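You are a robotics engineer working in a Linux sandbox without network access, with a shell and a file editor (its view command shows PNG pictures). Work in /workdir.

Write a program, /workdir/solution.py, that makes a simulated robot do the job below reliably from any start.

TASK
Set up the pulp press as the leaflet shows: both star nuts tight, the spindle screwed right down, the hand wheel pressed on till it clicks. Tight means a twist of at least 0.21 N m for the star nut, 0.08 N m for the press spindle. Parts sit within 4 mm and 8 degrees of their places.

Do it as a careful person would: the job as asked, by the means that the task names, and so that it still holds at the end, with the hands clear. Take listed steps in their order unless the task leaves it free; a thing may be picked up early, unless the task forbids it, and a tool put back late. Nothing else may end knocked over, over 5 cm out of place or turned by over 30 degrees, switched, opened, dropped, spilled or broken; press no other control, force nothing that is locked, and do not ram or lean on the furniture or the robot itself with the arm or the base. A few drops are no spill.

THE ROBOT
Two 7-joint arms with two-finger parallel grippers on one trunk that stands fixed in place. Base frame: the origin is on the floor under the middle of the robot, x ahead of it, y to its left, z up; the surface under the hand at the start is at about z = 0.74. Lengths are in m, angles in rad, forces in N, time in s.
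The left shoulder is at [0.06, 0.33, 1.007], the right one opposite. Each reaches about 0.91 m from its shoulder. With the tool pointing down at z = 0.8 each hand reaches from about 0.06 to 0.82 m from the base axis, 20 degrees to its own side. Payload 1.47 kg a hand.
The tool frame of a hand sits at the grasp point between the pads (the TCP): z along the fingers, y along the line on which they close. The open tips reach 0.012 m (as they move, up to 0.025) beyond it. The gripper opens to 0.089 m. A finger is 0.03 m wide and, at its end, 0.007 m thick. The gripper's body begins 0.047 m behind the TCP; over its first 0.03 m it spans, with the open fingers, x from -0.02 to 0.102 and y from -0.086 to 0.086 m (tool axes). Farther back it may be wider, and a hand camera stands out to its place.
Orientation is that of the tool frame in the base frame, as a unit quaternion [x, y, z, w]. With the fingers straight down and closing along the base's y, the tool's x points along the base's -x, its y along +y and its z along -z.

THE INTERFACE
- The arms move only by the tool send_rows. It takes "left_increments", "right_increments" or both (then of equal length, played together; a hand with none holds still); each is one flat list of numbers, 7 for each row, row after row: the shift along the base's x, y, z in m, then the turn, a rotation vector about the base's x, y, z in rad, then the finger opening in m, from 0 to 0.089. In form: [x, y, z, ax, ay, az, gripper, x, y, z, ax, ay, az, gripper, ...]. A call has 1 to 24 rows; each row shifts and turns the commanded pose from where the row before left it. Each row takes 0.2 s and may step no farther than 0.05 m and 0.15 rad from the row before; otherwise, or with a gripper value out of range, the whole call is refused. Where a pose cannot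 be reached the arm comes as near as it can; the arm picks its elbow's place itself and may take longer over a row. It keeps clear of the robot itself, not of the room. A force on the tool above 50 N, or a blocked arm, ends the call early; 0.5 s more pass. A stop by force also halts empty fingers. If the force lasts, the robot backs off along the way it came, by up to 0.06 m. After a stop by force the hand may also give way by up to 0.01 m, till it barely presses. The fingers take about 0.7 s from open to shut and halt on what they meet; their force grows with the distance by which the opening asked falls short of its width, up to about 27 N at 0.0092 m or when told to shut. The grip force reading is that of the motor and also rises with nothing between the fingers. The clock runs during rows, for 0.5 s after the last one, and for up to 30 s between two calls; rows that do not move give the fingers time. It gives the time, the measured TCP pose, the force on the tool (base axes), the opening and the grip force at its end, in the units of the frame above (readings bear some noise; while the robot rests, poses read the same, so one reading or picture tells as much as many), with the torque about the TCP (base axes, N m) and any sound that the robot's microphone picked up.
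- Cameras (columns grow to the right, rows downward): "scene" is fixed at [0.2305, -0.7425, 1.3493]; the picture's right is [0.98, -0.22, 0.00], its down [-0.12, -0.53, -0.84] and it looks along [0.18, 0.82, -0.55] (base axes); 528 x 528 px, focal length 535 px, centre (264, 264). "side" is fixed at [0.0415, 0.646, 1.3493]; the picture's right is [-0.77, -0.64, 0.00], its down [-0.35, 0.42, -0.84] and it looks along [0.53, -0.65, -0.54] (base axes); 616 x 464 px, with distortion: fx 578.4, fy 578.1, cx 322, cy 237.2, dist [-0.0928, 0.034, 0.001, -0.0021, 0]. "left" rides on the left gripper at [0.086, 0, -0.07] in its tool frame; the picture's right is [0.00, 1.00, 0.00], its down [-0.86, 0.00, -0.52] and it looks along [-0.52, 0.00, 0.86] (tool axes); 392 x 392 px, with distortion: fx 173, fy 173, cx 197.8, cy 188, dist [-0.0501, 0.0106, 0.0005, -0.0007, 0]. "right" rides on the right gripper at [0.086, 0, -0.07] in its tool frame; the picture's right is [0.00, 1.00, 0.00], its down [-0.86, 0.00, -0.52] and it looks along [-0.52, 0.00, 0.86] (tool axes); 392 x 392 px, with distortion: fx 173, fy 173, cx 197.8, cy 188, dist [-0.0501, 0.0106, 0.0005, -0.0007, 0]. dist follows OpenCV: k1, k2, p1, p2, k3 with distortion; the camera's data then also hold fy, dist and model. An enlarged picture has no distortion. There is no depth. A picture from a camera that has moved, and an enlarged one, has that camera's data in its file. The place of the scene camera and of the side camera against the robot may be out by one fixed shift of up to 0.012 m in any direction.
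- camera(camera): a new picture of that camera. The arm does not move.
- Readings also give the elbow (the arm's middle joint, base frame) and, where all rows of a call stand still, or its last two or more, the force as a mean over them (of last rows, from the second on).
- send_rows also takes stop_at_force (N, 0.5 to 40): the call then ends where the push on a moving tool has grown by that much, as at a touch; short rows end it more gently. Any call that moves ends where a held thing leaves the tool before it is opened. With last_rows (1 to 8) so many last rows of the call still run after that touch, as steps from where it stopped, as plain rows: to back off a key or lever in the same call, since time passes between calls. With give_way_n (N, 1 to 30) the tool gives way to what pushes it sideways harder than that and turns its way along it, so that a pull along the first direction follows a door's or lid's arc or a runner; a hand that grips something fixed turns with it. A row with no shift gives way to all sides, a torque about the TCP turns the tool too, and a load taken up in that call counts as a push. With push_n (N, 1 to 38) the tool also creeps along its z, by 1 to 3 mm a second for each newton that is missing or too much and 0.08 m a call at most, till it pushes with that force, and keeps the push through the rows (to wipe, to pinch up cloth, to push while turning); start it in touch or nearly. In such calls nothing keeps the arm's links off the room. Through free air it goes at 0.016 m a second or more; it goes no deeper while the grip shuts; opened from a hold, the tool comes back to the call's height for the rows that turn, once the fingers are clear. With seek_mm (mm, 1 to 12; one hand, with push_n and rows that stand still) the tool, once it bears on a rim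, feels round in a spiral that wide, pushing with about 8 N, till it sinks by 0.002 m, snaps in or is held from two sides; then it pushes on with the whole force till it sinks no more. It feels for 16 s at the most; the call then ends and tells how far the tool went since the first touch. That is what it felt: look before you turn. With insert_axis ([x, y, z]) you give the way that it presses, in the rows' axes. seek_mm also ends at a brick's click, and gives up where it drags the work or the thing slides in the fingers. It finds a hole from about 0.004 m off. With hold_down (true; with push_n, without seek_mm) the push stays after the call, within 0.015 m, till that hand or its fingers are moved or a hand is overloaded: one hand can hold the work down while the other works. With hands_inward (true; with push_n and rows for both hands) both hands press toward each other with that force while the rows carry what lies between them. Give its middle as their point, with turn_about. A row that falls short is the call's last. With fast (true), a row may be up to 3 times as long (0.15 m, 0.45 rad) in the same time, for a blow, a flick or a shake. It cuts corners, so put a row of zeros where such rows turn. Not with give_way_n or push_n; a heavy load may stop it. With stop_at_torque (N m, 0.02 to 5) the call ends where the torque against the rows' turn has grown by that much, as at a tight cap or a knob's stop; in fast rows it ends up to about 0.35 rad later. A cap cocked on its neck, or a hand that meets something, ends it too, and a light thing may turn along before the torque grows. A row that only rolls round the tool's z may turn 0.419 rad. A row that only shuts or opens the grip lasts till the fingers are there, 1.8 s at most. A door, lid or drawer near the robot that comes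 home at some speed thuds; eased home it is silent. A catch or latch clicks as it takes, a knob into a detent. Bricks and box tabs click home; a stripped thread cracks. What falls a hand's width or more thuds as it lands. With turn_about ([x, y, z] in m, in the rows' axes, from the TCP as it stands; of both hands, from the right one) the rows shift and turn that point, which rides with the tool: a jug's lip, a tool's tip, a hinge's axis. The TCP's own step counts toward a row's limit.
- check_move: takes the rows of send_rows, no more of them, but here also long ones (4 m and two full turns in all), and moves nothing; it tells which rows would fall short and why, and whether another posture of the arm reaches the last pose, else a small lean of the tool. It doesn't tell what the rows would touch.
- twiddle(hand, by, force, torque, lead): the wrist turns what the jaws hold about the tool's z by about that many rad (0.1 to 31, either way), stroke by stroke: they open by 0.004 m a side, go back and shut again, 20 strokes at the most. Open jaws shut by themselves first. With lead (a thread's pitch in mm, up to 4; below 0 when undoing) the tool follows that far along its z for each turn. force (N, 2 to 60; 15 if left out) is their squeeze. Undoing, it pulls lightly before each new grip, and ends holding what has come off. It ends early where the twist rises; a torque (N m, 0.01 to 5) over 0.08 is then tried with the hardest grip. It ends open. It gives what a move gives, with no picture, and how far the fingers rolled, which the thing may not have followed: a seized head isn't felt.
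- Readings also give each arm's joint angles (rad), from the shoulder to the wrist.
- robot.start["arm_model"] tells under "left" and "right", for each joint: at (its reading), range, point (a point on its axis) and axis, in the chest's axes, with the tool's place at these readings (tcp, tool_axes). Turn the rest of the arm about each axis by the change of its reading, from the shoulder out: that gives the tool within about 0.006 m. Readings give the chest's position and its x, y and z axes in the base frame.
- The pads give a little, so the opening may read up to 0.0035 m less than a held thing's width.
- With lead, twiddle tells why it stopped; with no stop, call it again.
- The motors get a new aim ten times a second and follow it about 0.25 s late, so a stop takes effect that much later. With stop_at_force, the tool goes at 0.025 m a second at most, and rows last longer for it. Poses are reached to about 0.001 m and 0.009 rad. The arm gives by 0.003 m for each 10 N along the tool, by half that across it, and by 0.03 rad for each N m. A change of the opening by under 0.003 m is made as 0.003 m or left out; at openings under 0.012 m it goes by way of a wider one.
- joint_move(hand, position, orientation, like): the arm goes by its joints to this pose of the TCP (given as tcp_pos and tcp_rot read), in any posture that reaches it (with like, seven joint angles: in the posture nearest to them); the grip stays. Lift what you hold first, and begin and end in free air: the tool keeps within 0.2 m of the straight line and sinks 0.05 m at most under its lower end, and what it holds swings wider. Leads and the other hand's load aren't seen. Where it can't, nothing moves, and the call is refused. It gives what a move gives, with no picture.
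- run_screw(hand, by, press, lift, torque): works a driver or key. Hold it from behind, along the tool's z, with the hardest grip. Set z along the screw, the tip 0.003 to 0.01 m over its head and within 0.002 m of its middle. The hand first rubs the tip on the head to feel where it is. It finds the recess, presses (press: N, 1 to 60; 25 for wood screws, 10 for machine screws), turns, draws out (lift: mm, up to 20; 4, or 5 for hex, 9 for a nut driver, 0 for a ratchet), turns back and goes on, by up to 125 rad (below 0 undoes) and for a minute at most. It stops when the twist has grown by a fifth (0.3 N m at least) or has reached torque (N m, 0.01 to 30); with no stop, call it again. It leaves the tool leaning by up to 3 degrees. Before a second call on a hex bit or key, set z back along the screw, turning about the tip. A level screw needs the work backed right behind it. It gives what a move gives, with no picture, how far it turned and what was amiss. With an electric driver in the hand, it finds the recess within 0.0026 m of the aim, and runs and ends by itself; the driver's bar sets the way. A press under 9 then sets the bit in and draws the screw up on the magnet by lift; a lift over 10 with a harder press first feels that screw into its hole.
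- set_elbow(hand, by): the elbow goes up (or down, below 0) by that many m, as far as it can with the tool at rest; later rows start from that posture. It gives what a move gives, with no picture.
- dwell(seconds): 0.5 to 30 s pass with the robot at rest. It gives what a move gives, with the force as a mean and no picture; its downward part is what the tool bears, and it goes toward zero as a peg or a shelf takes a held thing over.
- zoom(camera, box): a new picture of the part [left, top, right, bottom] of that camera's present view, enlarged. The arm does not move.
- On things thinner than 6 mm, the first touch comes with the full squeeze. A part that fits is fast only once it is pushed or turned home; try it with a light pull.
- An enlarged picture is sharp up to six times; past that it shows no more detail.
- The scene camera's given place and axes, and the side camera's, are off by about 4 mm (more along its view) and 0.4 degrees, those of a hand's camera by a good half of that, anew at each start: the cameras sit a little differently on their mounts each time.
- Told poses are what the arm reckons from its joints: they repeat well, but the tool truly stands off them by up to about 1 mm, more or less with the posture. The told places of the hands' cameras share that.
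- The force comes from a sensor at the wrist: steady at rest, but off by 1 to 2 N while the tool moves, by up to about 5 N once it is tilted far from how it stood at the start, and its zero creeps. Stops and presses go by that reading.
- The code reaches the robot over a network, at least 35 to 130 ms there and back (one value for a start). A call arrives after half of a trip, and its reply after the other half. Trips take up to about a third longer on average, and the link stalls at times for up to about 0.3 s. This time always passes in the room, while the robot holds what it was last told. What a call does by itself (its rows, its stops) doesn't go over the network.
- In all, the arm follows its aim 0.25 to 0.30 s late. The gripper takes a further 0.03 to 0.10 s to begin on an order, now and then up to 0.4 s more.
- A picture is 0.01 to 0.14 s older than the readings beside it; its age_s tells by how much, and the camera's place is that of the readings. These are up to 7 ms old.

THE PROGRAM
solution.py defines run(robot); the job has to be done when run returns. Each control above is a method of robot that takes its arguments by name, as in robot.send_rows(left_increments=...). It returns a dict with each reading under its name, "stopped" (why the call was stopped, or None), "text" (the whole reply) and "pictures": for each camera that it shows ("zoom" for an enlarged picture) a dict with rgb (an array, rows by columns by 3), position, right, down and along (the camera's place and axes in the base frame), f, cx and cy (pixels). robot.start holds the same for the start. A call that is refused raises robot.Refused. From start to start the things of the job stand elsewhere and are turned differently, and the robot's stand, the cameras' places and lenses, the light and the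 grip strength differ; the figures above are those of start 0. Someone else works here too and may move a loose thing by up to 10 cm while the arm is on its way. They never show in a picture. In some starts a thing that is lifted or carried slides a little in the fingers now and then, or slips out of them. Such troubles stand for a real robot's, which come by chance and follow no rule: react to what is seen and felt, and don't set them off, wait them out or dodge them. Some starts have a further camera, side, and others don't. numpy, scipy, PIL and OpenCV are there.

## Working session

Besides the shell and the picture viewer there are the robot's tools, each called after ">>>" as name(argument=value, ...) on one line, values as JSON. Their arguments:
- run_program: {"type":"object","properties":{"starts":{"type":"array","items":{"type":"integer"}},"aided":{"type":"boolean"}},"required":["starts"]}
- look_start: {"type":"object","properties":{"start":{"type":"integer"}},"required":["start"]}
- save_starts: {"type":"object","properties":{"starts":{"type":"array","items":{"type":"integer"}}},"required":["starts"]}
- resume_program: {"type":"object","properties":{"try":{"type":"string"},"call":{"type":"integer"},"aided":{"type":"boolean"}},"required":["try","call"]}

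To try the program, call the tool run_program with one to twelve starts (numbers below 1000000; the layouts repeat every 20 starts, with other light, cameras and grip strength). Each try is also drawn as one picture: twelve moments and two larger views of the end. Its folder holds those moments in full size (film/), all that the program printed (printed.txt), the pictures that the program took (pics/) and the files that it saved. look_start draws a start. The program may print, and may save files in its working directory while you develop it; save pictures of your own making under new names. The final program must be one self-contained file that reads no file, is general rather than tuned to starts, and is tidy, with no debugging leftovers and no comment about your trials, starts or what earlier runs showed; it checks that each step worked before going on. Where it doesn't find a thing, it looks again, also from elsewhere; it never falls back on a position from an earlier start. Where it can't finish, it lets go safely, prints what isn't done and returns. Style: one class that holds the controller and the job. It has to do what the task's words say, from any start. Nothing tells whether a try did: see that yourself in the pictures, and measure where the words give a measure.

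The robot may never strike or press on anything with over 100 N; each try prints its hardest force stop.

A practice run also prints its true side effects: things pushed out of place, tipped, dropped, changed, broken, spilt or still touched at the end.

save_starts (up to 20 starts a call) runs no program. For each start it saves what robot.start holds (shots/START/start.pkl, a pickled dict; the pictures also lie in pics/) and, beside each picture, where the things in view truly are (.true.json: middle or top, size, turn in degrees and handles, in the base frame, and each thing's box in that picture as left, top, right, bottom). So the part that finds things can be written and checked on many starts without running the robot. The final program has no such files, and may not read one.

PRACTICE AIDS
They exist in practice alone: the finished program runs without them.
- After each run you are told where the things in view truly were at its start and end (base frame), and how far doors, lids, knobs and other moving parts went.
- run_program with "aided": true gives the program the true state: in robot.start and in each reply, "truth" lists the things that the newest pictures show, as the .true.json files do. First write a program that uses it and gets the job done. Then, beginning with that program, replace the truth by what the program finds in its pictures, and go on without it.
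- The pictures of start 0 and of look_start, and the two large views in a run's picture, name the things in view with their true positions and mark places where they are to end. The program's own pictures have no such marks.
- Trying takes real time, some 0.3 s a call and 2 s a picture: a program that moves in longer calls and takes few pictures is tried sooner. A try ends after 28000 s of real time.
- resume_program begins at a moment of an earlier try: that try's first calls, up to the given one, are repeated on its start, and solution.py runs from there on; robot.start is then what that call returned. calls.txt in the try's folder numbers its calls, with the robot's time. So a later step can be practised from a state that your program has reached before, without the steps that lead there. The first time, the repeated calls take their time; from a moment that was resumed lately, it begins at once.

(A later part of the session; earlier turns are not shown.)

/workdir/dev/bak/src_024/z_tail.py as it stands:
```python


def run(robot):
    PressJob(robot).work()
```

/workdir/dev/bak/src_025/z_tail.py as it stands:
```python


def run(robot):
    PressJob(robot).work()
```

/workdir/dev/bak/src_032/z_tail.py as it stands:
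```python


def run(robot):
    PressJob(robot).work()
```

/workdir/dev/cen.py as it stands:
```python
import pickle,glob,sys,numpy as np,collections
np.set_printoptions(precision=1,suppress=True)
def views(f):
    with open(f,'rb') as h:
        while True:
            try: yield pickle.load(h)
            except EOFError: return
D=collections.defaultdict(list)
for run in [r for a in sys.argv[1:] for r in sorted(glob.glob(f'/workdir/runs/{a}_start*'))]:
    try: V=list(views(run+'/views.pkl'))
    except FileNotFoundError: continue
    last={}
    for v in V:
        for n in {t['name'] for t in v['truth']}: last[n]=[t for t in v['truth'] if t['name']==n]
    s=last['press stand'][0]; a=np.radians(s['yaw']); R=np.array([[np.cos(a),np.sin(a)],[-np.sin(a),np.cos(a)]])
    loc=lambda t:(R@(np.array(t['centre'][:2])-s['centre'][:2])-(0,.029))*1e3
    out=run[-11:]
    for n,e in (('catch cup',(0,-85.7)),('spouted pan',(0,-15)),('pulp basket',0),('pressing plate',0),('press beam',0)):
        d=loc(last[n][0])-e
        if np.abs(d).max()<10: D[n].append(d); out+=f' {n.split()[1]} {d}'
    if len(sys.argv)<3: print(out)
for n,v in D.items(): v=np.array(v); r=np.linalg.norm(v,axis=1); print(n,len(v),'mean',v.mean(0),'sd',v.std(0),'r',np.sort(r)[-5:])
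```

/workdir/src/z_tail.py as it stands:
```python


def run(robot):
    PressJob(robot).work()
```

>>> run_program(starts=[80,81,84,85,86,88,94,97], aided=true)

```text
start 80: the program ran to its end; ended at 1151 s after 727 calls; force stops 0; side effects: none; picture: runs/033_start80/film.png
truly, at the start (base frame, m): press stand middle [0.484, 0.02, 0.824], turned -90.0 degrees; catch cup middle [0.387, 0.249, 0.76], turned -96.0 degrees; spouted pan middle [0.645, 0.209, 0.752], turned -96.0 degrees; pulp basket middle [0.501, 0.242, 0.77], turned -85.0 degrees; pressing plate middle [0.361, 0.164, 0.755], turned -86.0 degrees; press column middle [0.61, -0.128, 0.793], turned -90.0 degrees; press column middle [0.55, -0.128, 0.793], turned -90.0 degrees; press beam middle [0.347, -0.065, 0.749], turned 92.0 degrees; star nut middle [0.425, -0.11, 0.749], turned 92.0 degrees; star nut middle [0.353, -0.228, 0.749], turned -113.0 degrees; press spindle middle [0.486, -0.166, 0.755], turned -119.0 degrees; hand wheel middle [0.475, -0.265, 0.748], turned 28.0 degrees; peg board middle [0.55, -0.128, 0.76], turned -90.0 degrees; kale shot bottle middle [0.43, -0.345, 0.78], turned -95.0 degrees; ginger shot bottle middle [0.51, -0.345, 0.78], turned -85.0 degrees; beet shot bottle middle [0.59, -0.345, 0.78], turned -75.0 degrees
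truly, at the end (base frame, m): press stand middle [0.484, 0.02, 0.824], turned -90.0 degrees; catch cup middle [0.427, 0.02, 0.765], turned -127.0 degrees; spouted pan middle [0.498, 0.019, 0.802], turned -90.0 degrees; pulp basket middle [0.514, 0.018, 0.824], turned 171.0 degrees; pressing plate middle [0.513, 0.018, 0.849], turned 155.0 degrees; press column middle [0.514, 0.093, 0.833], turned -75.0 degrees; press column middle [0.513, -0.054, 0.833], turned -118.0 degrees; press beam middle [0.513, 0.02, 0.885], turned 90.0 degrees; star nut middle [0.513, 0.093, 0.901], turned 156.0 degrees; star nut middle [0.513, -0.053, 0.901], turned -55.0 degrees; press spindle middle [0.513, 0.02, 0.898], turned -70.0 degrees; hand wheel middle [0.513, 0.02, 0.927], turned -138.0 degrees; carrot shot bottle middle [0.43, -0.42, 0.78], turned -100.0 degrees; kale shot bottle middle [0.43, -0.345, 0.78], turned -95.0 degrees; pear shot bottle middle [0.51, -0.42, 0.78], turned -90.0 degrees; ginger shot bottle middle [0.51, -0.345, 0.78], turned -85.0 degrees
beam: the right hand did not get there (stopped in row 11 (right hand): the force on the tool changed by as much as was asked; the commanded pose now lies on the row's line, as far along as the tool got)
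The press is set up.

start 81: the program ran to its end; ended at 1269 s after 784 calls; force stops 0; side effects: none; picture: runs/033_start81/film.png
truly, at the start (base frame, m): press stand middle [0.436, 0.072, 0.824], turned -90.0 degrees; catch cup middle [0.259, 0.295, 0.76], turned -167.0 degrees; spouted pan middle [0.525, 0.266, 0.752], turned 33.0 degrees; pulp basket middle [0.356, 0.277, 0.77], turned -82.0 degrees; pressing plate middle [0.249, 0.204, 0.755], turned -72.0 degrees; press column middle [0.554, -0.069, 0.793], turned -72.0 degrees; press column middle [0.497, -0.088, 0.793], turned -72.0 degrees; press beam middle [0.261, 0.028, 0.749], turned -100.0 degrees; star nut middle [0.342, -0.117, 0.749], turned 87.0 degrees; star nut middle [0.263, -0.103, 0.749], turned 96.0 degrees; press spindle middle [0.424, -0.034, 0.752], turned 75.0 degrees; hand wheel middle [0.452, -0.217, 0.748], turned -29.0 degrees; peg board middle [0.497, -0.088, 0.76], turned -72.0 degrees; ginger shot bottle middle [0.41, -0.295, 0.78], turned -85.0 degrees; kale shot bottle middle [0.33, -0.295, 0.78], turned -95.0 degrees; beet shot bottle middle [0.49, -0.295, 0.78], turned -75.0 degrees
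truly, at the end (base frame, m): press stand middle [0.437, 0.072, 0.824], turned -90.0 degrees; catch cup middle [0.38, 0.072, 0.765], turned 54.0 degrees; spouted pan middle [0.451, 0.072, 0.802], turned -90.0 degrees; pulp basket middle [0.466, 0.072, 0.824], turned 174.0 degrees; pressing plate middle [0.466, 0.073, 0.849], turned -96.0 degrees; press column middle [0.466, 0.145, 0.833], turned 167.0 degrees; press column middle [0.466, -0.001, 0.833], turned -61.0 degrees; press beam middle [0.466, 0.072, 0.885], turned 90.0 degrees; star nut middle [0.466, -0.001, 0.901], turned 5.0 degrees; star nut middle [0.465, 0.145, 0.901], turned 10.0 degrees; press spindle middle [0.466, 0.072, 0.898], turned -56.0 degrees; hand wheel middle [0.466, 0.072, 0.927], turned -140.0 degrees; carrot shot bottle middle [0.33, -0.37, 0.78], turned -100.0 degrees; kale shot bottle middle [0.33, -0.295, 0.78], turned -95.0 degrees; pear shot bottle middle [0.41, -0.37, 0.78], turned -90.0 degrees; shot rack middle [0.42, -0.53, 0.757], turned -90.0 degrees
cup: the left hand did not get there (stopped in row 9 (left hand): the force on the tool changed by as much as was asked; the commanded pose now lies on the row's line, as far along as the tool got)
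column: the right hand did not get there (stopped in row 5 (right hand): the held thing left the tool; the commanded pose is now the measured one)
wheel: the right hand did not get there (stopped in row 5 (right hand): the held thing left the tool; the commanded pose is now the measured one)
The press is set up.

start 84: the program ran to its end; ended at 1108 s after 659 calls; force stops 0; side effects: none; picture: runs/033_start84/film.png
truly, at the start (base frame, m): press stand middle [0.497, 0.005, 0.824], turned 178.0 degrees; catch cup middle [0.282, 0.26, 0.76], turned -84.0 degrees; spouted pan middle [0.577, 0.202, 0.752], turned 170.0 degrees; pulp basket middle [0.434, 0.187, 0.77], turned -59.0 degrees; pressing plate middle [0.319, 0.159, 0.755], turned -84.0 degrees; press column middle [0.592, -0.194, 0.793], turned -99.0 degrees; press column middle [0.532, -0.184, 0.793], turned -99.0 degrees; press beam middle [0.301, -0.035, 0.749], turned -82.0 degrees; star nut middle [0.402, -0.165, 0.749], turned -133.0 degrees; star nut middle [0.334, -0.179, 0.749], turned 67.0 degrees; press spindle middle [0.473, -0.175, 0.783], turned 81.0 degrees; hand wheel middle [0.323, -0.262, 0.748], turned 45.0 degrees; ginger shot bottle middle [0.46, -0.345, 0.78], turned -85.0 degrees; peg board middle [0.532, -0.184, 0.76], turned -99.0 degrees; kale shot bottle middle [0.38, -0.345, 0.78], turned -95.0 degrees; beet shot bottle middle [0.54, -0.345, 0.78], turned -75.0 degrees
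truly, at the end (base frame, m): press stand middle [0.497, 0.005, 0.824], turned 178.0 degrees; catch cup middle [0.499, 0.064, 0.765], turned 19.0 degrees; spouted pan middle [0.497, -0.009, 0.802], turned 180.0 degrees; pulp basket middle [0.497, -0.024, 0.824], turned -134.0 degrees; pressing plate middle [0.497, -0.023, 0.849], turned 66.0 degrees; press column middle [0.569, -0.027, 0.833], turned -147.0 degrees; press column middle [0.423, -0.021, 0.833], turned -102.0 degrees; press beam middle [0.496, -0.024, 0.885], turned -2.0 degrees; star nut middle [0.423, -0.021, 0.901], turned 30.0 degrees; star nut middle [0.569, -0.027, 0.901], turned 159.0 degrees; press spindle middle [0.496, -0.024, 0.898], turned -102.0 degrees; hand wheel middle [0.496, -0.024, 0.927], turned -32.0 degrees; carrot shot bottle middle [0.38, -0.42, 0.78], turned -100.0 degrees; kale shot bottle middle [0.38, -0.345, 0.78], turned -95.0 degrees; pear shot bottle middle [0.46, -0.42, 0.78], turned -90.0 degrees; ginger shot bottle middle [0.46, -0.345, 0.78], turned -85.0 degrees
The press is set up.

start 85: the program ran to its end; ended at 1151 s after 695 calls; force stops 0; side effects: none; picture: runs/033_start85/film.png
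truly, at the start (base frame, m): press stand middle [0.432, 0.012, 0.824], turned 79.0 degrees; catch cup middle [0.307, 0.251, 0.76], turned 9.0 degrees; spouted pan middle [0.613, -0.003, 0.752], turned -174.0 degrees; pulp basket middle [0.566, 0.196, 0.77], turned -135.0 degrees; pressing plate middle [0.406, 0.196, 0.755], turned 105.0 degrees; press column middle [0.575, -0.145, 0.793], turned -90.0 degrees; press column middle [0.515, -0.145, 0.793], turned -90.0 degrees; press beam middle [0.281, -0.006, 0.749], turned -78.0 degrees; star nut middle [0.313, -0.136, 0.749], turned 104.0 degrees; star nut middle [0.391, -0.283, 0.749], turned -38.0 degrees; press spindle middle [0.403, -0.088, 0.752], turned -80.0 degrees; hand wheel middle [0.477, -0.232, 0.748], turned 18.0 degrees; kale shot bottle middle [0.38, -0.345, 0.78], turned -95.0 degrees; peg board middle [0.515, -0.145, 0.76], turned -90.0 degrees; ginger shot bottle middle [0.46, -0.345, 0.78], turned -85.0 degrees; beet shot bottle middle [0.54, -0.345, 0.78], turned -75.0 degrees
truly, at the end (base frame, m): press stand middle [0.432, 0.012, 0.824], turned 79.0 degrees; catch cup middle [0.489, 0.001, 0.765], turned 14.0 degrees; spouted pan middle [0.419, 0.015, 0.802], turned 80.0 degrees; pulp basket middle [0.405, 0.018, 0.824], turned 18.0 degrees; pressing plate middle [0.405, 0.018, 0.849], turned -177.0 degrees; press column middle [0.39, -0.054, 0.833], turned -175.0 degrees; press column middle [0.418, 0.09, 0.833], turned -12.0 degrees; press beam middle [0.404, 0.018, 0.885], turned -101.0 degrees; star nut middle [0.39, -0.054, 0.901], turned -125.0 degrees; star nut middle [0.418, 0.09, 0.901], turned -63.0 degrees; press spindle middle [0.404, 0.018, 0.898], turned -165.0 degrees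; hand wheel middle [0.404, 0.018, 0.927], turned 37.0 degrees; carrot shot bottle middle [0.38, -0.42, 0.78], turned -100.0 degrees; kale shot bottle middle [0.38, -0.345, 0.78], turned -95.0 degrees; pear shot bottle middle [0.46, -0.42, 0.78], turned -90.0 degrees; ginger shot bottle middle [0.46, -0.345, 0.78], turned -85.0 degrees
The press is set up.

start 86: the program ran to its end; ended at 1669 s after 987 calls; force stops 0; side effects: none; picture: runs/033_start86/film.png
truly, at the start (base frame, m): press stand middle [0.686, 0.025, 0.824], turned -160.0 degrees; catch cup middle [0.465, 0.265, 0.76], turned -98.0 degrees; spouted pan middle [0.744, 0.235, 0.752], turned 61.0 degrees; pulp basket middle [0.574, 0.25, 0.77], turned -106.0 degrees; pressing plate middle [0.507, 0.082, 0.755], turned -88.0 degrees; press column middle [0.742, -0.164, 0.793], turned -76.0 degrees; press column middle [0.684, -0.178, 0.793], turned -76.0 degrees; press beam middle [0.422, -0.023, 0.749], turned -97.0 degrees; star nut middle [0.532, -0.145, 0.749], turned 112.0 degrees; star nut middle [0.471, -0.203, 0.749], turned 156.0 degrees; press spindle middle [0.61, -0.212, 0.762], turned 64.0 degrees; hand wheel middle [0.55, -0.225, 0.748], turned 90.0 degrees; kale shot bottle middle [0.53, -0.345, 0.78], turned -95.0 degrees; ginger shot bottle middle [0.61, -0.345, 0.78], turned -85.0 degrees; carrot shot bottle middle [0.53, -0.42, 0.78], turned -100.0 degrees; peg board middle [0.684, -0.178, 0.76], turned -76.0 degrees
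truly, at the end (base frame, m): press stand middle [0.686, 0.025, 0.824], turned -160.0 degrees; catch cup middle [0.667, 0.08, 0.765], turned 57.0 degrees; spouted pan middle [0.692, 0.012, 0.802], turned -159.0 degrees; pulp basket middle [0.698, -0.002, 0.824], turned 140.0 degrees; pressing plate middle [0.698, -0.002, 0.849], turned -141.0 degrees; press column middle [0.765, 0.024, 0.833], turned -70.0 degrees; press column middle [0.628, -0.027, 0.833], turned -55.0 degrees; press beam middle [0.697, -0.002, 0.885], turned 20.0 degrees; star nut middle [0.765, 0.023, 0.901], turned 162.0 degrees; star nut middle [0.628, -0.027, 0.901], turned 150.0 degrees; press spindle middle [0.697, -0.002, 0.898], turned -172.0 degrees; hand wheel middle [0.697, -0.002, 0.927], turned 62.0 degrees; carrot shot bottle middle [0.53, -0.42, 0.78], turned -100.0 degrees; kale shot bottle middle [0.53, -0.345, 0.78], turned -95.0 degrees
The press is set up.

start 88: the program ran to its end; ended at 1108 s after 700 calls; force stops 0; side effects: none; picture: runs/033_start88/film.png
truly, at the start (base frame, m): press stand middle [0.517, 0.023, 0.824], turned -101.0 degrees; catch cup middle [0.303, 0.252, 0.76], turned -141.0 degrees; spouted pan middle [0.579, 0.228, 0.752], turned 175.0 degrees; pulp basket middle [0.406, 0.237, 0.77], turned -89.0 degrees; pressing plate middle [0.285, 0.161, 0.755], turned 96.0 degrees; press column middle [0.605, -0.162, 0.793], turned -101.0 degrees; press column middle [0.546, -0.151, 0.793], turned -101.0 degrees; press beam middle [0.301, -0.032, 0.749], turned -104.0 degrees; star nut middle [0.406, -0.115, 0.749], turned 89.0 degrees; star nut middle [0.407, -0.289, 0.749], turned 101.0 degrees; press spindle middle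 [0.508, -0.108, 0.755], turned 67.0 degrees; hand wheel middle [0.36, -0.223, 0.748], turned -91.0 degrees; beet shot bottle middle [0.54, -0.345, 0.78], turned -75.0 degrees; berry shot bottle middle [0.54, -0.42, 0.78], turned -80.0 degrees; ginger shot bottle middle [0.46, -0.345, 0.78], turned -85.0 degrees; pear shot bottle middle [0.46, -0.42, 0.78], turned -90.0 degrees
truly, at the end (base frame, m): press stand middle [0.517, 0.023, 0.824], turned -101.0 degrees; catch cup middle [0.463, 0.034, 0.765], turned -108.0 degrees; spouted pan middle [0.532, 0.02, 0.802], turned -103.0 degrees; pulp basket middle [0.547, 0.016, 0.824], turned 109.0 degrees; pressing plate middle [0.548, 0.015, 0.849], turned 54.0 degrees; press column middle [0.532, -0.055, 0.833], turned -7.0 degrees; press column middle [0.559, 0.089, 0.833], turned -131.0 degrees; press beam middle [0.545, 0.017, 0.885], turned -101.0 degrees; star nut middle [0.532, -0.054, 0.901], turned 145.0 degrees; star nut middle [0.56, 0.089, 0.901], turned -125.0 degrees; press spindle middle [0.545, 0.017, 0.898], turned -113.0 degrees; hand wheel middle [0.545, 0.017, 0.927], turned 78.0 degrees; carrot shot bottle middle [0.38, -0.42, 0.78], turned -100.0 degrees; kale shot bottle middle [0.38, -0.345, 0.78], turned -95.0 degrees; pear shot bottle middle [0.46, -0.42, 0.78], turned -90.0 degrees; ginger shot bottle middle [0.46, -0.345, 0.78], turned -85.0 degrees
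The press is set up.

start 94: the program ran to its end; ended at 1176 s after 736 calls; force stops 0; side effects: none; picture: runs/033_start94/film.png
truly, at the start (base frame, m): press stand middle [0.495, 0.104, 0.824], turned -176.0 degrees; catch cup middle [0.278, 0.353, 0.76], turned -92.0 degrees; spouted pan middle [0.574, 0.319, 0.752], turned 104.0 degrees; pulp basket middle [0.427, 0.281, 0.77], turned -111.0 degrees; pressing plate middle [0.3, 0.255, 0.755], turned -89.0 degrees; press column middle [0.616, -0.111, 0.793], turned -110.0 degrees; press column middle [0.56, -0.09, 0.793], turned -110.0 degrees; press beam middle [0.299, 0.096, 0.749], turned -98.0 degrees; star nut middle [0.378, -0.055, 0.749], turned 92.0 degrees; star nut middle [0.277, -0.115, 0.749], turned -26.0 degrees; press spindle middle [0.431, -0.121, 0.752], turned 28.0 degrees; hand wheel middle [0.402, -0.158, 0.748], turned -59.0 degrees; ginger shot bottle middle [0.46, -0.245, 0.78], turned -85.0 degrees; kale shot bottle middle [0.38, -0.245, 0.78], turned -95.0 degrees; beet shot bottle middle [0.54, -0.245, 0.78], turned -75.0 degrees; peg board middle [0.56, -0.09, 0.76], turned -110.0 degrees
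truly, at the end (base frame, m): press stand middle [0.495, 0.103, 0.824], turned -176.0 degrees; catch cup middle [0.491, 0.159, 0.765], turned 2.0 degrees; spouted pan middle [0.497, 0.089, 0.802], turned -175.0 degrees; pulp basket middle [0.498, 0.074, 0.824], turned -14.0 degrees; pressing plate middle [0.497, 0.073, 0.849], turned -23.0 degrees; press column middle [0.57, 0.08, 0.833], turned -94.0 degrees; press column middle [0.424, 0.07, 0.833], turned -76.0 degrees; press beam middle [0.498, 0.074, 0.885], turned -176.0 degrees; star nut middle [0.57, 0.08, 0.901], turned 161.0 degrees; star nut middle [0.425, 0.069, 0.901], turned -52.0 degrees; press spindle middle [0.498, 0.074, 0.898], turned -164.0 degrees; hand wheel middle [0.498, 0.074, 0.927], turned -130.0 degrees; carrot shot bottle middle [0.38, -0.32, 0.78], turned -100.0 degrees; shot rack middle [0.47, -0.48, 0.757], turned -90.0 degrees; kale shot bottle middle [0.38, -0.245, 0.78], turned -95.0 degrees; pear shot bottle middle [0.46, -0.32, 0.78], turned -90.0 degrees
beam: the left hand does not hold the part
The press is set up.

start 97: the program ran to its end; ended at 1040 s after 649 calls; force stops 0; side effects: none; picture: runs/033_start97/film.png
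truly, at the start (base frame, m): press stand middle [0.447, 0.139, 0.824], turned 21.0 degrees; catch cup middle [0.261, 0.372, 0.76], turned -87.0 degrees; spouted pan middle [0.541, 0.371, 0.752], turned 115.0 degrees; pulp basket middle [0.362, 0.322, 0.77], turned 19.0 degrees; pressing plate middle [0.246, 0.273, 0.755], turned -102.0 degrees; press column middle [0.541, -0.029, 0.793], turned -63.0 degrees; press column middle [0.487, -0.056, 0.793], turned -63.0 degrees; press beam middle [0.247, 0.094, 0.749], turned 106.0 degrees; star nut middle [0.327, -0.08, 0.749], turned 166.0 degrees; star nut middle [0.229, -0.098, 0.749], turned 74.0 degrees; press spindle middle [0.458, -0.092, 0.762], turned 172.0 degrees; hand wheel middle [0.345, -0.164, 0.748], turned 92.0 degrees; peg board middle [0.487, -0.056, 0.76], turned -63.0 degrees; beet shot bottle middle [0.49, -0.245, 0.78], turned -75.0 degrees; ginger shot bottle middle [0.41, -0.245, 0.78], turned -85.0 degrees; kale shot bottle middle [0.33, -0.245, 0.78], turned -95.0 degrees
truly, at the end (base frame, m): press stand middle [0.447, 0.139, 0.824], turned 21.0 degrees; catch cup middle [0.469, 0.087, 0.765], turned 54.0 degrees; spouted pan middle [0.442, 0.152, 0.802], turned 20.0 degrees; pulp basket middle [0.437, 0.165, 0.824], turned -128.0 degrees; pressing plate middle [0.438, 0.165, 0.849], turned -94.0 degrees; press column middle [0.369, 0.14, 0.833], turned 80.0 degrees; press column middle [0.506, 0.191, 0.833], turned 95.0 degrees; press beam middle [0.438, 0.166, 0.885], turned -159.0 degrees; star nut middle [0.368, 0.14, 0.901], turned -150.0 degrees; star nut middle [0.505, 0.192, 0.901], turned 60.0 degrees; press spindle middle [0.438, 0.166, 0.898], turned -113.0 degrees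; hand wheel middle [0.438, 0.166, 0.927], turned -22.0 degrees; carrot shot bottle middle [0.33, -0.32, 0.78], turned -100.0 degrees; shot rack middle [0.42, -0.48, 0.757], turned -90.0 degrees; pear shot bottle middle [0.41, -0.32, 0.78], turned -90.0 degrees; kale shot bottle middle [0.33, -0.245, 0.78], turned -95.0 degrees
The press is set up.
```

```bash
cd /workdir; cp -r src dev/bak/src_033; python dev/cen.py 033 none; sed -n '/STEP pan/,/STEP column/p' runs/033_start88/log.txt | grep -v "stopped\|last\|width" | cut -c1-150
```

```text
catch cup 8 mean [ 0.1 -0.3] sd [0.9 1.3] r [1.4 1.7 1.8 2.3 2.6]
spouted pan 8 mean [-0.   0.2] sd [0.7 0.6] r [1.  1.  1.  1.2 1.3]
pulp basket 8 mean [-0.   0.1] sd [1.2 1. ] r [1.1 1.5 2.  2.1 2.1]
pressing plate 8 mean [ 0.2 -0. ] sd [1.4 1.1] r [1.5 1.8 2.  2.1 2.9]
press beam 8 mean [0.  0.1] sd [0.6 0.5] r [0.7 0.7 1.  1.1 1.4]
[107 166] STEP pan
[107 166] PICK pan left w 0.0047 tilt 0 0 cost 0.5 [0.5777 0.2134 0.74  ] -> [0.5444 0.0169 0.79  ]
[122 189] load pan q 0.81 [0.5442 0.0166 0.8386] d [-0.1  0.4 -1.9] rot [-0.2 -0.3 -0.1] off [-0.5 -0.4 -0.5] tilt 0
[123 189] seat stand q 0.71 [0.5452 0.0177 0.74  ] d [0.8 0.8 0. ] rot [0.  0.  0.2] off [-0.3  0.2  0. ] tilt 0
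[128 199] lower True [0.006] miss [ 0.7 -0.2 -0.6] F [-0.1, 1.3, 4.9]
[136 208] check pan q 0.91 [0.5464 0.0179 0.79  ] d [ 1.3  0.2 -0. ] rot [ 0.  -0.2 -0.7] off [-0.3 -0.1 -0.1] tilt 0
[136 208] STEP basket
[136 208] PICK basket left w 0.0797 tilt 0 0 cost 0.1 [0.4056 0.2373 0.74  ] -> [0.5464 0.0179 0.794 ]
[152 236] load basket q 0.97 [0.5468 0.0189 0.8544] d [0.4 1.3 1. ] rot [-0.4 -0.2 -0. ] off [-0.3  1.   0.4] tilt 0
[153 236] seat pan q 0.89 [0.5461 0.0181 0.79  ] d [-0.3  0.2  0. ] rot [0.  0.  0.2] off [-0.6  0.   0. ] tilt 0
[156 241] lower True [] miss [ 1.8 -0.9  0.1] F [-1.8, 1.1, 3.7]
[165 250] check basket q 0.98 [0.5472 0.0168 0.7941] d [ 1.8 -0.9  0.1] rot [ 0.1  0.2 -0. ] off [0.3 0.8 0.1] tilt 0
[165 250] STEP plate
[165 250] PICK plate left w 0.022 tilt 9 9 cost 1.0 [0.2853 0.1607 0.74  ] -> [0.5472 0.0168 0.834 ]
[180 271] load plate q 0.72 [0.548  0.0167 0.8944] d [0.6 0.2 0.7] rot [2.6 0.9 0. ] off [ 0.2 -1.   0.4] tilt 0
[181 271] seat basket q 0.77 [0.5476 0.0166 0.794 ] d [ 0.4 -0.3  0. ] rot [ 0.  0. -0.] off [0.6 0.6 0. ] tilt 0
[184 276] lower True [] miss [ 1.5 -1.   0.5] F [-2.0, 1.2, 6.2]
[193 286] check plate q 0.93 [0.5476 0.0163 0.8349] d [ 0.8 -0.6  0.9] rot [-0.2  0.8 -0. ] off [-0.1  0.3  0.9] tilt 0
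[193 286] STEP column
```

```bash
cd /workdir && cat dev/build.sh && dev/build.sh final && wc solution.py && awk 'length>120' solution.py | wc -l && grep -n "open(\|pickle\|imwrite\|truth\|save" solution.py; python -c "import ast,sys; t=ast.parse(open('solution.py').read()); print([type(n).__name__+':'+getattr(n,'name','') for n in t.body if isinstance(n,(ast.ClassDef,ast.FunctionDef))])"
```

```text
#!/bin/bash
cd /workdir
cat src/a_shapes.py src/b0_head.py src/b_vision.py src/c_arm.py src/d_job.py > dev/core.py
if [ "$1" = final ]; then cat dev/core.py src/z_tail.py > solution.py; else cat dev/core.py dev/tail.py > solution.py; fi
python -m py_compile solution.py
 1542  9316 81246 solution.py
0
['FunctionDef:pose', 'FunctionDef:spin', 'FunctionDef:shifted', 'FunctionDef:apply', 'FunctionDef:turn_between', 'FunctionDef:yaw_of', 'FunctionDef:lean_of', 'FunctionDef:lies', 'FunctionDef:wrapped', 'FunctionDef:grid', 'FunctionDef:drum', 'FunctionDef:block', 'FunctionDef:skin', 'FunctionDef:hidden', 'FunctionDef:within', 'FunctionDef:tip_of', 'FunctionDef:gripper', 'FunctionDef:curve', 'FunctionDef:ring', 'FunctionDef:line', 'FunctionDef:frame', 'FunctionDef:dots', 'FunctionDef:coat', 'FunctionDef:hereabouts', 'FunctionDef:shape', 'FunctionDef:lying', 'FunctionDef:rim_sites', 'FunctionDef:beam_sites', 'ClassDef:Setback', 'FunctionDef:looks', 'FunctionDef:thing', 'FunctionDef:plausible', 'FunctionDef:surface', 'ClassDef:PressJob', 'FunctionDef:run']
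```

```bash
cd /workdir && sed -n 1,420p solution.py
```

```text
"""Sets up the pulp press with two arms, guided by the hand cameras and by touch.

The order is the leaflet's: cup, pan, basket, plate, two columns, beam, two star nuts,
spindle, hand wheel. Poses are 4 x 4 matrices in the base frame; lengths are in metres.
"""
import re
from collections import namedtuple
from itertools import cycle
from types import SimpleNamespace

import cv2
import numpy as np
from numpy.linalg import inv, norm
from scipy.spatial import cKDTree
from scipy.spatial.transform import Rotation

TABLE = 0.74
HANDS = ('left', 'right')
SIDE = {'left': 1, 'right': -1}
WIDE_OPEN = 0.089
SQUEEZE = 0.006
TURN = 2 * np.pi
MAP_CORNER, MAP_CELL, MAP_SIZE = np.array([0.15, -0.6]), 0.008, (100, 150)
WORK_AREA = (0.2, -0.55), (0.9, 0.55)


# ---------------------------------------------------------------- poses and solids

def pose(place=(0, 0, 0), turn=(0, 0, 0)):
    matrix = np.eye(4)
    matrix[:3, :3] = Rotation.from_rotvec(turn).as_matrix()
    matrix[:3, 3] = place
    return matrix


def spin(yaw, place=(0, 0, 0)):
    return pose(place, (0, 0, yaw))


def shifted(matrix, by):
    return pose(by) @ matrix


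def apply(matrix, points):
    return np.asarray(points) @ matrix[:3, :3].T + matrix[:3, 3]


def turn_between(start, end):
    return Rotation.from_matrix(end[..., :3, :3] @ np.swapaxes(start[..., :3, :3], -1, -2)).as_rotvec()


def yaw_of(matrix):
    return np.arctan2(-matrix[..., 0, 1], matrix[..., 1, 1])


def lean_of(matrix):
    return np.arccos(np.clip(abs(matrix[2, 2]), 0, 1))


def lies(matrix):
    return lean_of(matrix) > 0.6


def wrapped(angle, period=TURN):
    return (angle + period / 2) % period - period / 2


def grid(*axes):
    return np.stack(np.meshgrid(*axes, indexing='ij'), -1).reshape(-1, len(axes))


DOWN = pose(turn=(0, np.pi, 0))
Solid = namedtuple('Solid', 'middle half round')


def drum(radius, low, high, x=0.0, y=0.0):
    return Solid(np.array([x, y, (low + high) / 2]), np.array([radius, radius, (high - low) / 2]), True)


def block(*limits):
    ends = np.sort(np.reshape(limits, (3, 2)), axis=1)
    return Solid(ends.mean(1), (ends[:, 1] - ends[:, 0]) / 2, False)


def skin(solid, spacing=0.005):
    """Points all over the surface of a solid."""
    spacing = max(spacing, solid.half.max() / 20)
    points = grid(*[np.linspace(-h, h, int(2 * h / spacing) + 2) for h in solid.half])
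    points = points[(np.abs(points) > solid.half - 1e-9).any(1)]
    if solid.round:
        flat = points[:, :2]
        flat *= np.abs(flat).max(1, keepdims=True) / (norm(flat, axis=1, keepdims=True) + 1e-12)
    return points + solid.middle


def hidden(points, eye, solids):
    """Which points a solid hides from the eye."""
    covered = np.zeros(len(points), bool)
    ray = eye - points + 1e-9
    for solid in solids:
        start, half = points - solid.middle, solid.half - 0.0003
        ends = np.sort([(-half - start) / ray, (half - start) / ray], axis=0)
        enter, leave = np.maximum(ends[0].max(1), 0), np.minimum(ends[1].min(1), 1)
        hit = enter < leave
        if solid.round:
            nearest = -(start * ray)[:, :2].sum(1) / (ray * ray)[:, :2].sum(1)
            nearest = np.minimum(np.maximum(nearest, enter), leave)
            hit &= norm((start + nearest[:, None] * ray)[:, :2], axis=1) < half[0]
        covered |= hit
    return covered


def within(points, solids, depth):
    """Which points lie at least that deep in a solid."""
    inside = np.zeros(len(points), bool)
    for solid in solids:
        offset = np.abs(points - solid.middle)
        if solid.round:
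            offset[:, :2] = norm(offset[:, :2], axis=1, keepdims=True)
        inside |= (offset < solid.half - depth).all(1)
    return inside


def tip_of(opening):
    """How far the finger tips reach beyond the TCP."""
    return np.sqrt(0.055 ** 2 - (opening / 2 - 0.009) ** 2) - 0.030


def gripper(opening):
    """The gripper's solids in the tool frame: the two pads first, the four behind the camera last."""
    tip, gap = tip_of(opening), opening / 2
    fingers = [block(-wide, wide, side * (gap + inner), side * (gap + outer), tip - back, tip - front)
               for wide, inner, outer, front, back in ((0.015, 0, 0.007, 0, 0.040),
                                                       (0.015, 0.007, 0.015, 0.011, 0.045),
                                                       (0.018, 0.004, 0.028, 0.040, 0.060))
               for side in (1, -1)]
    knuckle = max(gap + 0.041, 0.066)
    return fingers + [block(-0.020, 0.020, -knuckle, knuckle, -0.105, -0.040),
                      block(-0.038, 0.038, -0.052, 0.052, -0.170, -0.062),
                      block(0.065, 0.105, -0.018, 0.018, -0.095, -0.047),
                      block(0.030, 0.085, -0.010, 0.010, -0.140, -0.080),
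                      block(-0.066, -0.030, -0.022, 0.022, -0.135, -0.080),
                      block(-0.055, 0.055, -0.055, 0.055, -0.300, -0.150)]


HAND_POINTS = np.concatenate([skin(solid, 0.02) for solid in gripper(0.04)])


# ---------------------------------------------------------------- what the things look like
# An edge is an array of (point, direction) pairs in the thing's own frame.

def curve(points):
    steps = np.diff(points, axis=0)
    return np.stack([points[:-1] + steps / 2, steps / norm(steps, axis=1, keepdims=True)], 1)


def ring(radius, z, x=0.0, y=0.0, lobe=0.0):
    count = 48 if lobe else int(np.clip(radius * 2000, 12, 48))
    angle = np.linspace(0, TURN, count + 1)
    reach = radius / np.cos(np.pi / count) + lobe * np.cos(6 * angle)
    return curve(np.column_stack([x + reach * np.cos(angle), y + reach * np.sin(angle), z + 0 * angle]))


def line(start, end):
    length = norm(np.subtract(end, start))
    return curve(np.linspace(start, end, int(np.clip(length / 0.003, 3, 16)) + 1))


def frame(x0, x1, y0, y1, z):
    corners = [(x0, y0, z), (x1, y0, z), (x1, y1, z), (x0, y1, z)]
    return np.concatenate([line(corners[i - 1], corners[i]) for i in range(4)])


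def dots(radius, z, x=0.0, y=0.0):
    angle = np.arange(8) * TURN / 8 + 0.2
    return np.column_stack([x + radius * np.cos(angle), y + radius * np.sin(angle), z + 0 * angle])


def coat(radius, *heights):
    """Points on the side of a drum that is up when it lies."""
    return [(radius * np.sin(angle), radius * np.cos(angle), z) for angle, z in grid([-0.4, 0, 0.4], heights)]


def hereabouts(place):
    """A pose, and others a little beside it."""
    return [place] + [shifted(place, shift) for shift in dots(0.0035, 0)[::2]]


def shape(solids, edges, colours, period=0.0, rests=(np.eye(4),), flanks=(), hollow=0.0, sure=0.5):
    """period: the turn after which it looks the same, 0 if round. rests: its poses on the table.
    flanks: drums whose sides show as edges. colours: points by colour, the first at its heart.
    hollow: how deep the first solid is open from above. sure: the rating from which it counts as seen."""
    skins = [skin(solid) for solid in solids]
    lid = (norm(skins[0][:, :2], axis=1) < solids[0].half[0] - 0.004) & (skins[0][:, 2] > hollow)
    skins[0][lid, 2] -= hollow
    return SimpleNamespace(solids=solids, edges=np.concatenate(edges), period=period, rests=rests,
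                           flanks=flanks, sure=sure, skins=skins, skin=np.concatenate(skins),
                           colours=[(name, np.array(points, float)) for name, points in colours])


def lying(height, slope=0.0, middle=0.0):
    return pose((0, 0, height), (np.pi / 2 + slope, 0, 0)) @ pose((0, 0, -middle))


ROD = 0.073
ROD_TOP = 0.168
CUP_SEAT = -0.0857
COLLAR = 0.012
PLAY = 0.0008
SPINDLE = [drum(0.0138, -0.006, 0.006), drum(0.006, 0.006, 0.020),
           drum(0.0058, -0.022, -0.006), drum(0.0045, -0.046, -0.022)]
NUT = [drum(0.0147, 0.006, 0.018), drum(0.0085, 0, 0.006)]
COLUMN = [drum(0.0099, 0, 0.086)]
RODS = [drum(0.004, 0.05, ROD_TOP, x) for x in (ROD, -ROD)]
ROD_ENDS = [ring(0.003, ROD_TOP, x) for x in (ROD, -ROD)]
ROD_FLANKS = [drum(0.004, 0.11, 0.165, x) for x in (ROD, -ROD)]
SHAPES = {
    'stand': shape(
        [block(-0.09, 0.09, -0.058, 0.058, 0, 0.0488), block(-0.031, 0.031, -0.116, -0.058, 0, 0.005)] + RODS,
        [frame(-0.0895, 0.0895, -0.0576, 0.0576, 0.0488), ring(0.0574, 0.058), ring(0.0548, 0.058),
         frame(-0.0306, 0.0306, -0.1154, -0.05, 0.005), ring(0.0239, 0.01, 0, CUP_SEAT)] + ROD_ENDS,
        [('green', dots(0.03, 0.05)), ('green', grid([-0.08, 0.08], [-0.048, -0.02, 0.02, 0.048], [0.05])),
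         ('green', dots(0.018, 0.006, 0, CUP_SEAT))], TURN, flanks=ROD_FLANKS),
    'rods': shape(RODS, ROD_ENDS + [ring(0.0039, ROD_TOP - 0.0009, x) for x in (ROD, -ROD)], [], TURN,
                  flanks=ROD_FLANKS),
    'cup': shape(
        [drum(0.0195, 0, 0.02), drum(0.0222, 0.02, 0.04)],
        [ring(0.024, 0.0402), ring(0.0224, 0.0417), ring(0.0208, 0.04), ring(0.0196, 0)],
        [('plain', dots(0.012, 0.04)), ('white', dots(0.0224, 0.0417))]),
    'pan': shape(
        [drum(0.052, 0, 0.024), block(-0.01, 0.01, -0.082, -0.05, 0.002, 0.008)],
        [ring(0.0522, 0.0242), ring(0.0487, 0.0242), line((-0.009, -0.056, 0.012), (-0.009, -0.082, 0.012)),
         line((0.009, -0.056, 0.012), (0.009, -0.082, 0.012)), line((-0.009, -0.082, 0.008), (0.009, -0.082, 0.008))],
        [('plain', dots(0.025, 0.024)), ('plain', grid([-0.003, 0.003], [-0.066, -0.076], [0.009]))], TURN,
        hollow=0.02),
    'basket': shape(
        [drum(0.04, 0, 0.06)], [ring(0.0401, 0.06), ring(0.0369, 0.06)],
        [('pulp', dots(0.015, 0.06)), ('plain', dots(0.0385, 0.06))], hollow=0.02),
    'plate': shape(
        [drum(0.036, 0, 0.004), drum(0.011, 0.004, 0.03)], [ring(0.0363, 0.004), ring(0.0101, 0.0298)],
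        [('white', dots(0.005, 0.03)), ('white', dots(0.028, 0.004))], flanks=[drum(0.011, 0.006, 0.028)]),
    'column': shape(
        COLUMN, [ring(0.0096, 0.086), ring(0.0056, 0.086), ring(0.0044, 0.0858), ring(0.0099, 0)],
        [('plain', dots(0.0075, 0.086)), ('dark', dots(0.002, 0.086))],
        rests=[pose((0, 0, 0.01)), pose()], flanks=COLUMN),
    'beam': shape(
        [block(-0.09, 0.09, -0.014, 0.014, 0, 0.016), drum(0.012, 0.016, 0.019)],
        [frame(-0.09, 0.09, -0.014, 0.014, 0.016), ring(0.0119, 0.0185), ring(0.0066, 0.019),
         ring(0.0046, 0.016, ROD), ring(0.0046, 0.016, -ROD)],
        [('gold', dots(0.0093, 0.019)),
         ('green', grid([-0.084, -0.055, -0.025, 0.025, 0.055, 0.084], [-0.008, 0.008], [0.016]))], np.pi),
    'nut': shape(
        [drum(0.0147, 0, 0.018)],
        [ring(0.0148, 0.018, lobe=0.0011), ring(0.0042, 0.018)],
        [('black', dots(0.009, 0.018))], TURN / 6),
    'spindle': shape(
        SPINDLE, [ring(0.0135, 0.006), ring(0.0135, -0.006), ring(0.0048, 0.02), ring(0.0035, -0.046)],
        [('gold', np.vstack([dots(0.0138, 0), dots(0.01, 0.006)])),
         ('plain', np.vstack([dots(0.003, 0.02), dots(0.0046, -0.03), dots(0.0046, -0.04)]))],
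        flanks=SPINDLE, sure=0.38,
        rests=[pose((0, 0, 0.056)), lying(0.0145, -0.22), lying(0.014, 0.02), lying(0.0245, -0.22)]),
    'wheel': shape(
        [drum(0.0285, 0, 0.015)], [ring(radius, 0.015) for radius in (0.0062, 0.011, 0.0235, 0.0276)],
        [('red', dots(0.0086, 0.015)), ('red', dots(0.0255, 0.015))]),
    'peg board': shape(
        [block(-0.026, 0.026, -0.088, 0.088, 0, 0.01), drum(0.015, 0.01, 0.04, 0, -0.06),
         drum(0.004, 0.01, 0.032), drum(0.004, 0.01, 0.032, 0, 0.06)],
        [frame(-0.026, 0.026, -0.088, 0.088, 0.0095), ring(0.015, 0.04, 0, -0.06), ring(0.0067, 0.04, 0, -0.06)],
        [('wood', grid([-0.019, 0.019], [-0.02, 0.02], [0.01])),
         ('wood', grid([-0.019, 0.019], [-0.08, -0.04, 0.04, 0.08], [0.01]))], TURN),
    'bottle': shape(
        [drum(0.0245, 0, 0.064), drum(0.014, 0.064, 0.08)], [ring(0.0125, 0.08), ring(0.0098, 0.08)],
        [('white', dots(0.0112, 0.08))]),
}

# The parts that may topple when they fall, as they look from the side.
TOPPLED = {
    'cup': shape(
        SHAPES['cup'].solids, [ring(0.0238, 0.0402), ring(0.0208, 0.04), ring(0.0192, 0)],
        [('cream', coat(0.0225, 0.012, 0.02, 0.028))], rests=[lying(0.0215, -0.095, 0.02)],
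        flanks=[drum(0.0198 + 0.1 * low, low, low + 0.006) for low in (0.002, 0.011, 0.02, 0.029)], sure=0.56),
    'basket': shape(
        SHAPES['basket'].solids, [ring(0.0401, 0.06), ring(0.0369, 0.06), ring(0.04, 0), ring(0.0375, 0)],
        [('steel', coat(0.04, 0.012, 0.03, 0.048)), ('pulp', grid([-0.01, 0.01], [-0.03, -0.02], [-0.0005]))],
        rests=[lying(0.04, 0, 0.03)], flanks=SHAPES['basket'].solids, sure=0.45),
    'column': shape(
        COLUMN, [ring(0.0096, 0), ring(0.0096, 0.086)],
        [('steel', coat(0.01, 0.04, 0.046)), ('steel', coat(0.01, 0.005, 0.02, 0.066, 0.081))],
        rests=[lying(0.0097, 0, 0.043)], flanks=COLUMN, sure=0.62),
    'nut': shape(
        NUT, [ring(0.0148, 0.018, lobe=0.0011), ring(0.0148, 0.006, lobe=0.0011), ring(0.0085, 0)],
        [('black', coat(0.015, 0.009, 0.015)), ('black', coat(0.009, 0.002))],
        rests=[lying(0.0148, 0, 0.012)], flanks=NUT),
}

# Colours as log(red / green), log(blue / green) and log brightness, each less the table's,
# and how far each of these may stray.
COLOURS = {
    'table': ((0.01, 0, 0), (0.04, 0.03, 0.3)),
    'green': ((-0.2, -0.25, -0.4), (0.1, 0.05, 0.35)),
    'plain': ((0.13, -0.14, 0), (0.045, 0.05, 0.4)),
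    'steel': ((0.14, -0.13, 0.3), (0.055, 0.06, 0.6)),
    'cream': ((0.15, -0.11, 0.6), (0.06, 0.08, 0.45)),
    'white': ((0.16, -0.11, 0.55), (0.04, 0.04, 0.3)),
    'black': ((0.13, -0.09, -0.7), (0.04, 0.04, 0.25)),
    'dark': ((0.18, -0.18, -1.1), (0.1, 0.15, 0.45)),
    'gold': ((0.33, -0.8, -0.2), (0.08, 0.25, 0.6)),
    'pulp': ((0.33, -0.71, -0.55), (0.08, 0.08, 0.4)),
    'wood': ((0.43, -0.45, -0.3), (0.05, 0.06, 0.3)),
    'red': ((1.07, -0.18, -0.45), (0.2, 0.06, 0.35)),
}


def rim_sites(angles):
    return [(-0.0496 * np.sin(angle), 0.0496 * np.cos(angle), angle + flip) for angle in angles for flip in (0, np.pi)]


def beam_sites(offsets):
    return grid(offsets, [0], [0, np.pi])


# How a part is taken: its width, how far above its foot the pads reach down, the places and
# directions on it (x, y, yaw) where the fingers may close, and where along its axis if it lies.
Hold = namedtuple('Hold', 'width reach sites waist', defaults=[0])
TILTS = 0, 0.15, -0.15, 0.3, -0.3, 0.45, -0.45, 0.6, -0.6
ALL_ROUND = grid([0], [0], np.arange(24) * TURN / 24)
HOLDS = {
    'cup': Hold(0.0473, 0.016, ALL_ROUND, 0.026),
    'pan': Hold(0.0047, 0.0105, rim_sites(np.linspace(-0.4, 0.4, 5))),
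    'basket': Hold(0.0797, 0.033, ALL_ROUND, 0.04),
    'plate': Hold(0.022, 0.013, ALL_ROUND),
    'column': Hold(0.0188, 0.066, ALL_ROUND, 0.07),
    'beam': Hold(0.0279, 0.003, beam_sites([0])),
    'nut': Hold(0.031, 0.003, ALL_ROUND[::2], 0.009),
    'spindle': Hold(0.0276, -0.007, ALL_ROUND),
    'wheel': Hold(0.0577, 0.003, ALL_ROUND),
}
SLENDER = 'column', 'spindle'

# Further places by which a part can be got out of a tight spot, the better ones first.
SPARE_SITES = {
    'pan': [rim_sites(side * np.pi / 2 + aside for side, aside in grid([1, -1], [-0.35, 0, 0.35]))],
    'beam': [beam_sites([offset, -offset]) for offset in (0.025, 0.045, 0.06, 0.075)],
}

# A step of the leaflet: the part, the thing it goes onto, its seat in that thing's frame, the
# height over the seat at which the two can first touch, how high the part is held for both to be
# seen, and the heights of ledges on which it may catch on its way down.
Step = namedtuple('Step', 'kind host seat entry sight ledges', defaults=[()])
STEPS = [
    Step('cup', 'stand', (0, CUP_SEAT, 0.005), 0.045, 0.07),
    Step('pan', 'stand', (0, 0, 0.05), 0.008, 0.05, (0.006,)),
    Step('basket', 'pan', (0, 0, 0.004), 0.02, 0.06),
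    Step('plate', 'basket', (0, 0, 0.04), 0.02, 0.06),
    Step('column', 'rods', (ROD, 0, 0.05), 0.118, 0.146),
    Step('column', 'rods', (-ROD, 0, 0.05), 0.118, 0.146),
    Step('beam', 'rods', (0, 0, 0.136), 0.032, 0.062, (0.016,)),
    Step('nut', 'rods', (ROD, 0, 0.159), 0.009, 0.04),
    Step('nut', 'rods', (-ROD, 0, 0.159), 0.009, 0.04),
    Step('spindle', 'beam', (0, 0, 0.045), 0.02, 0.055),
    Step('wheel', 'spindle', (0, 0, 0.009), 0.011, 0.07),
]

# A thread: how far the part goes down, and how far for each rad; the angle that it surely runs
# free; the twist that ends a stroke, the one that means tight and the one not to pass; the small
# steps and the whole angle of a tightening stroke, and how many of these have to be felt tight.
Thread = namedtuple('Thread', 'travel lead free touch tight most nudge sweep proofs')
THREADS = {
    'nut': Thread(0.007, 0.00125 / TURN, np.inf, 0.15, 0.3, 0.38, 0.06, 0.9, 2),
    'spindle': Thread(0.010, 0.0017 / TURN, 26, 0.09, 0.15, 0.17, 0.04, 0.6, 1),
}

# The things to find at the start and how many of each, the most striking first.
STOCK = {'basket': 1, 'wheel': 1, 'pan': 1, 'plate': 1, 'peg board': 1, 'beam': 1, 'cup': 1,
         'bottle': 6, 'column': 2, 'nut': 2, 'spindle': 1}


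class Setback(Exception):
    """A step did not go as it should."""


def looks(kind, place):
    return TOPPLED[kind] if kind in TOPPLED and lies(place) else SHAPES[kind]


def thing(kind, place, quality=1.0):
    return SimpleNamespace(kind=kind, shape=looks(kind, place), pose=place, quality=quality, placed=False, turned=0.0)


def plausible(item):
    return item.quality > item.shape.sure - 0.08


def surface(item):
    return apply(item.pose, item.shape.skin)


class PressJob:
    """The controller of both arms and the job that they do."""

    def __init__(self, robot):
        self.robot = robot
        self.now = start = robot.start
        self.opening = dict.fromkeys(HANDS, WIDE_OPEN)
        self.camera_error = {hand: np.zeros(6) for hand in HANDS}
        self.table_colour = {}
        self.press_axis = {}
        self.clutter = np.zeros(MAP_SIZE)
        self.things = []
        self.ghosts = []
        self.shunned = []
        self.parked = set()
        self.load = None
        self.clicked = False
        self.doubts = []
        self.sides = cycle([(-1.4, 1.4), (-0.6, 2.2), (-2.2, 0.6)])
        self.arm, self.optics = {}, {}
        chest = pose(start['chest position'])
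        chest[:3, :3] = np.transpose(start['chest axes'])
        for hand in HANDS:
```

```bash
cd /workdir && cp solution.py dev/bak/final_034.py && md5sum solution.py
```

```text
7f2f1e414825153f2017af6534afe631  solution.py
```

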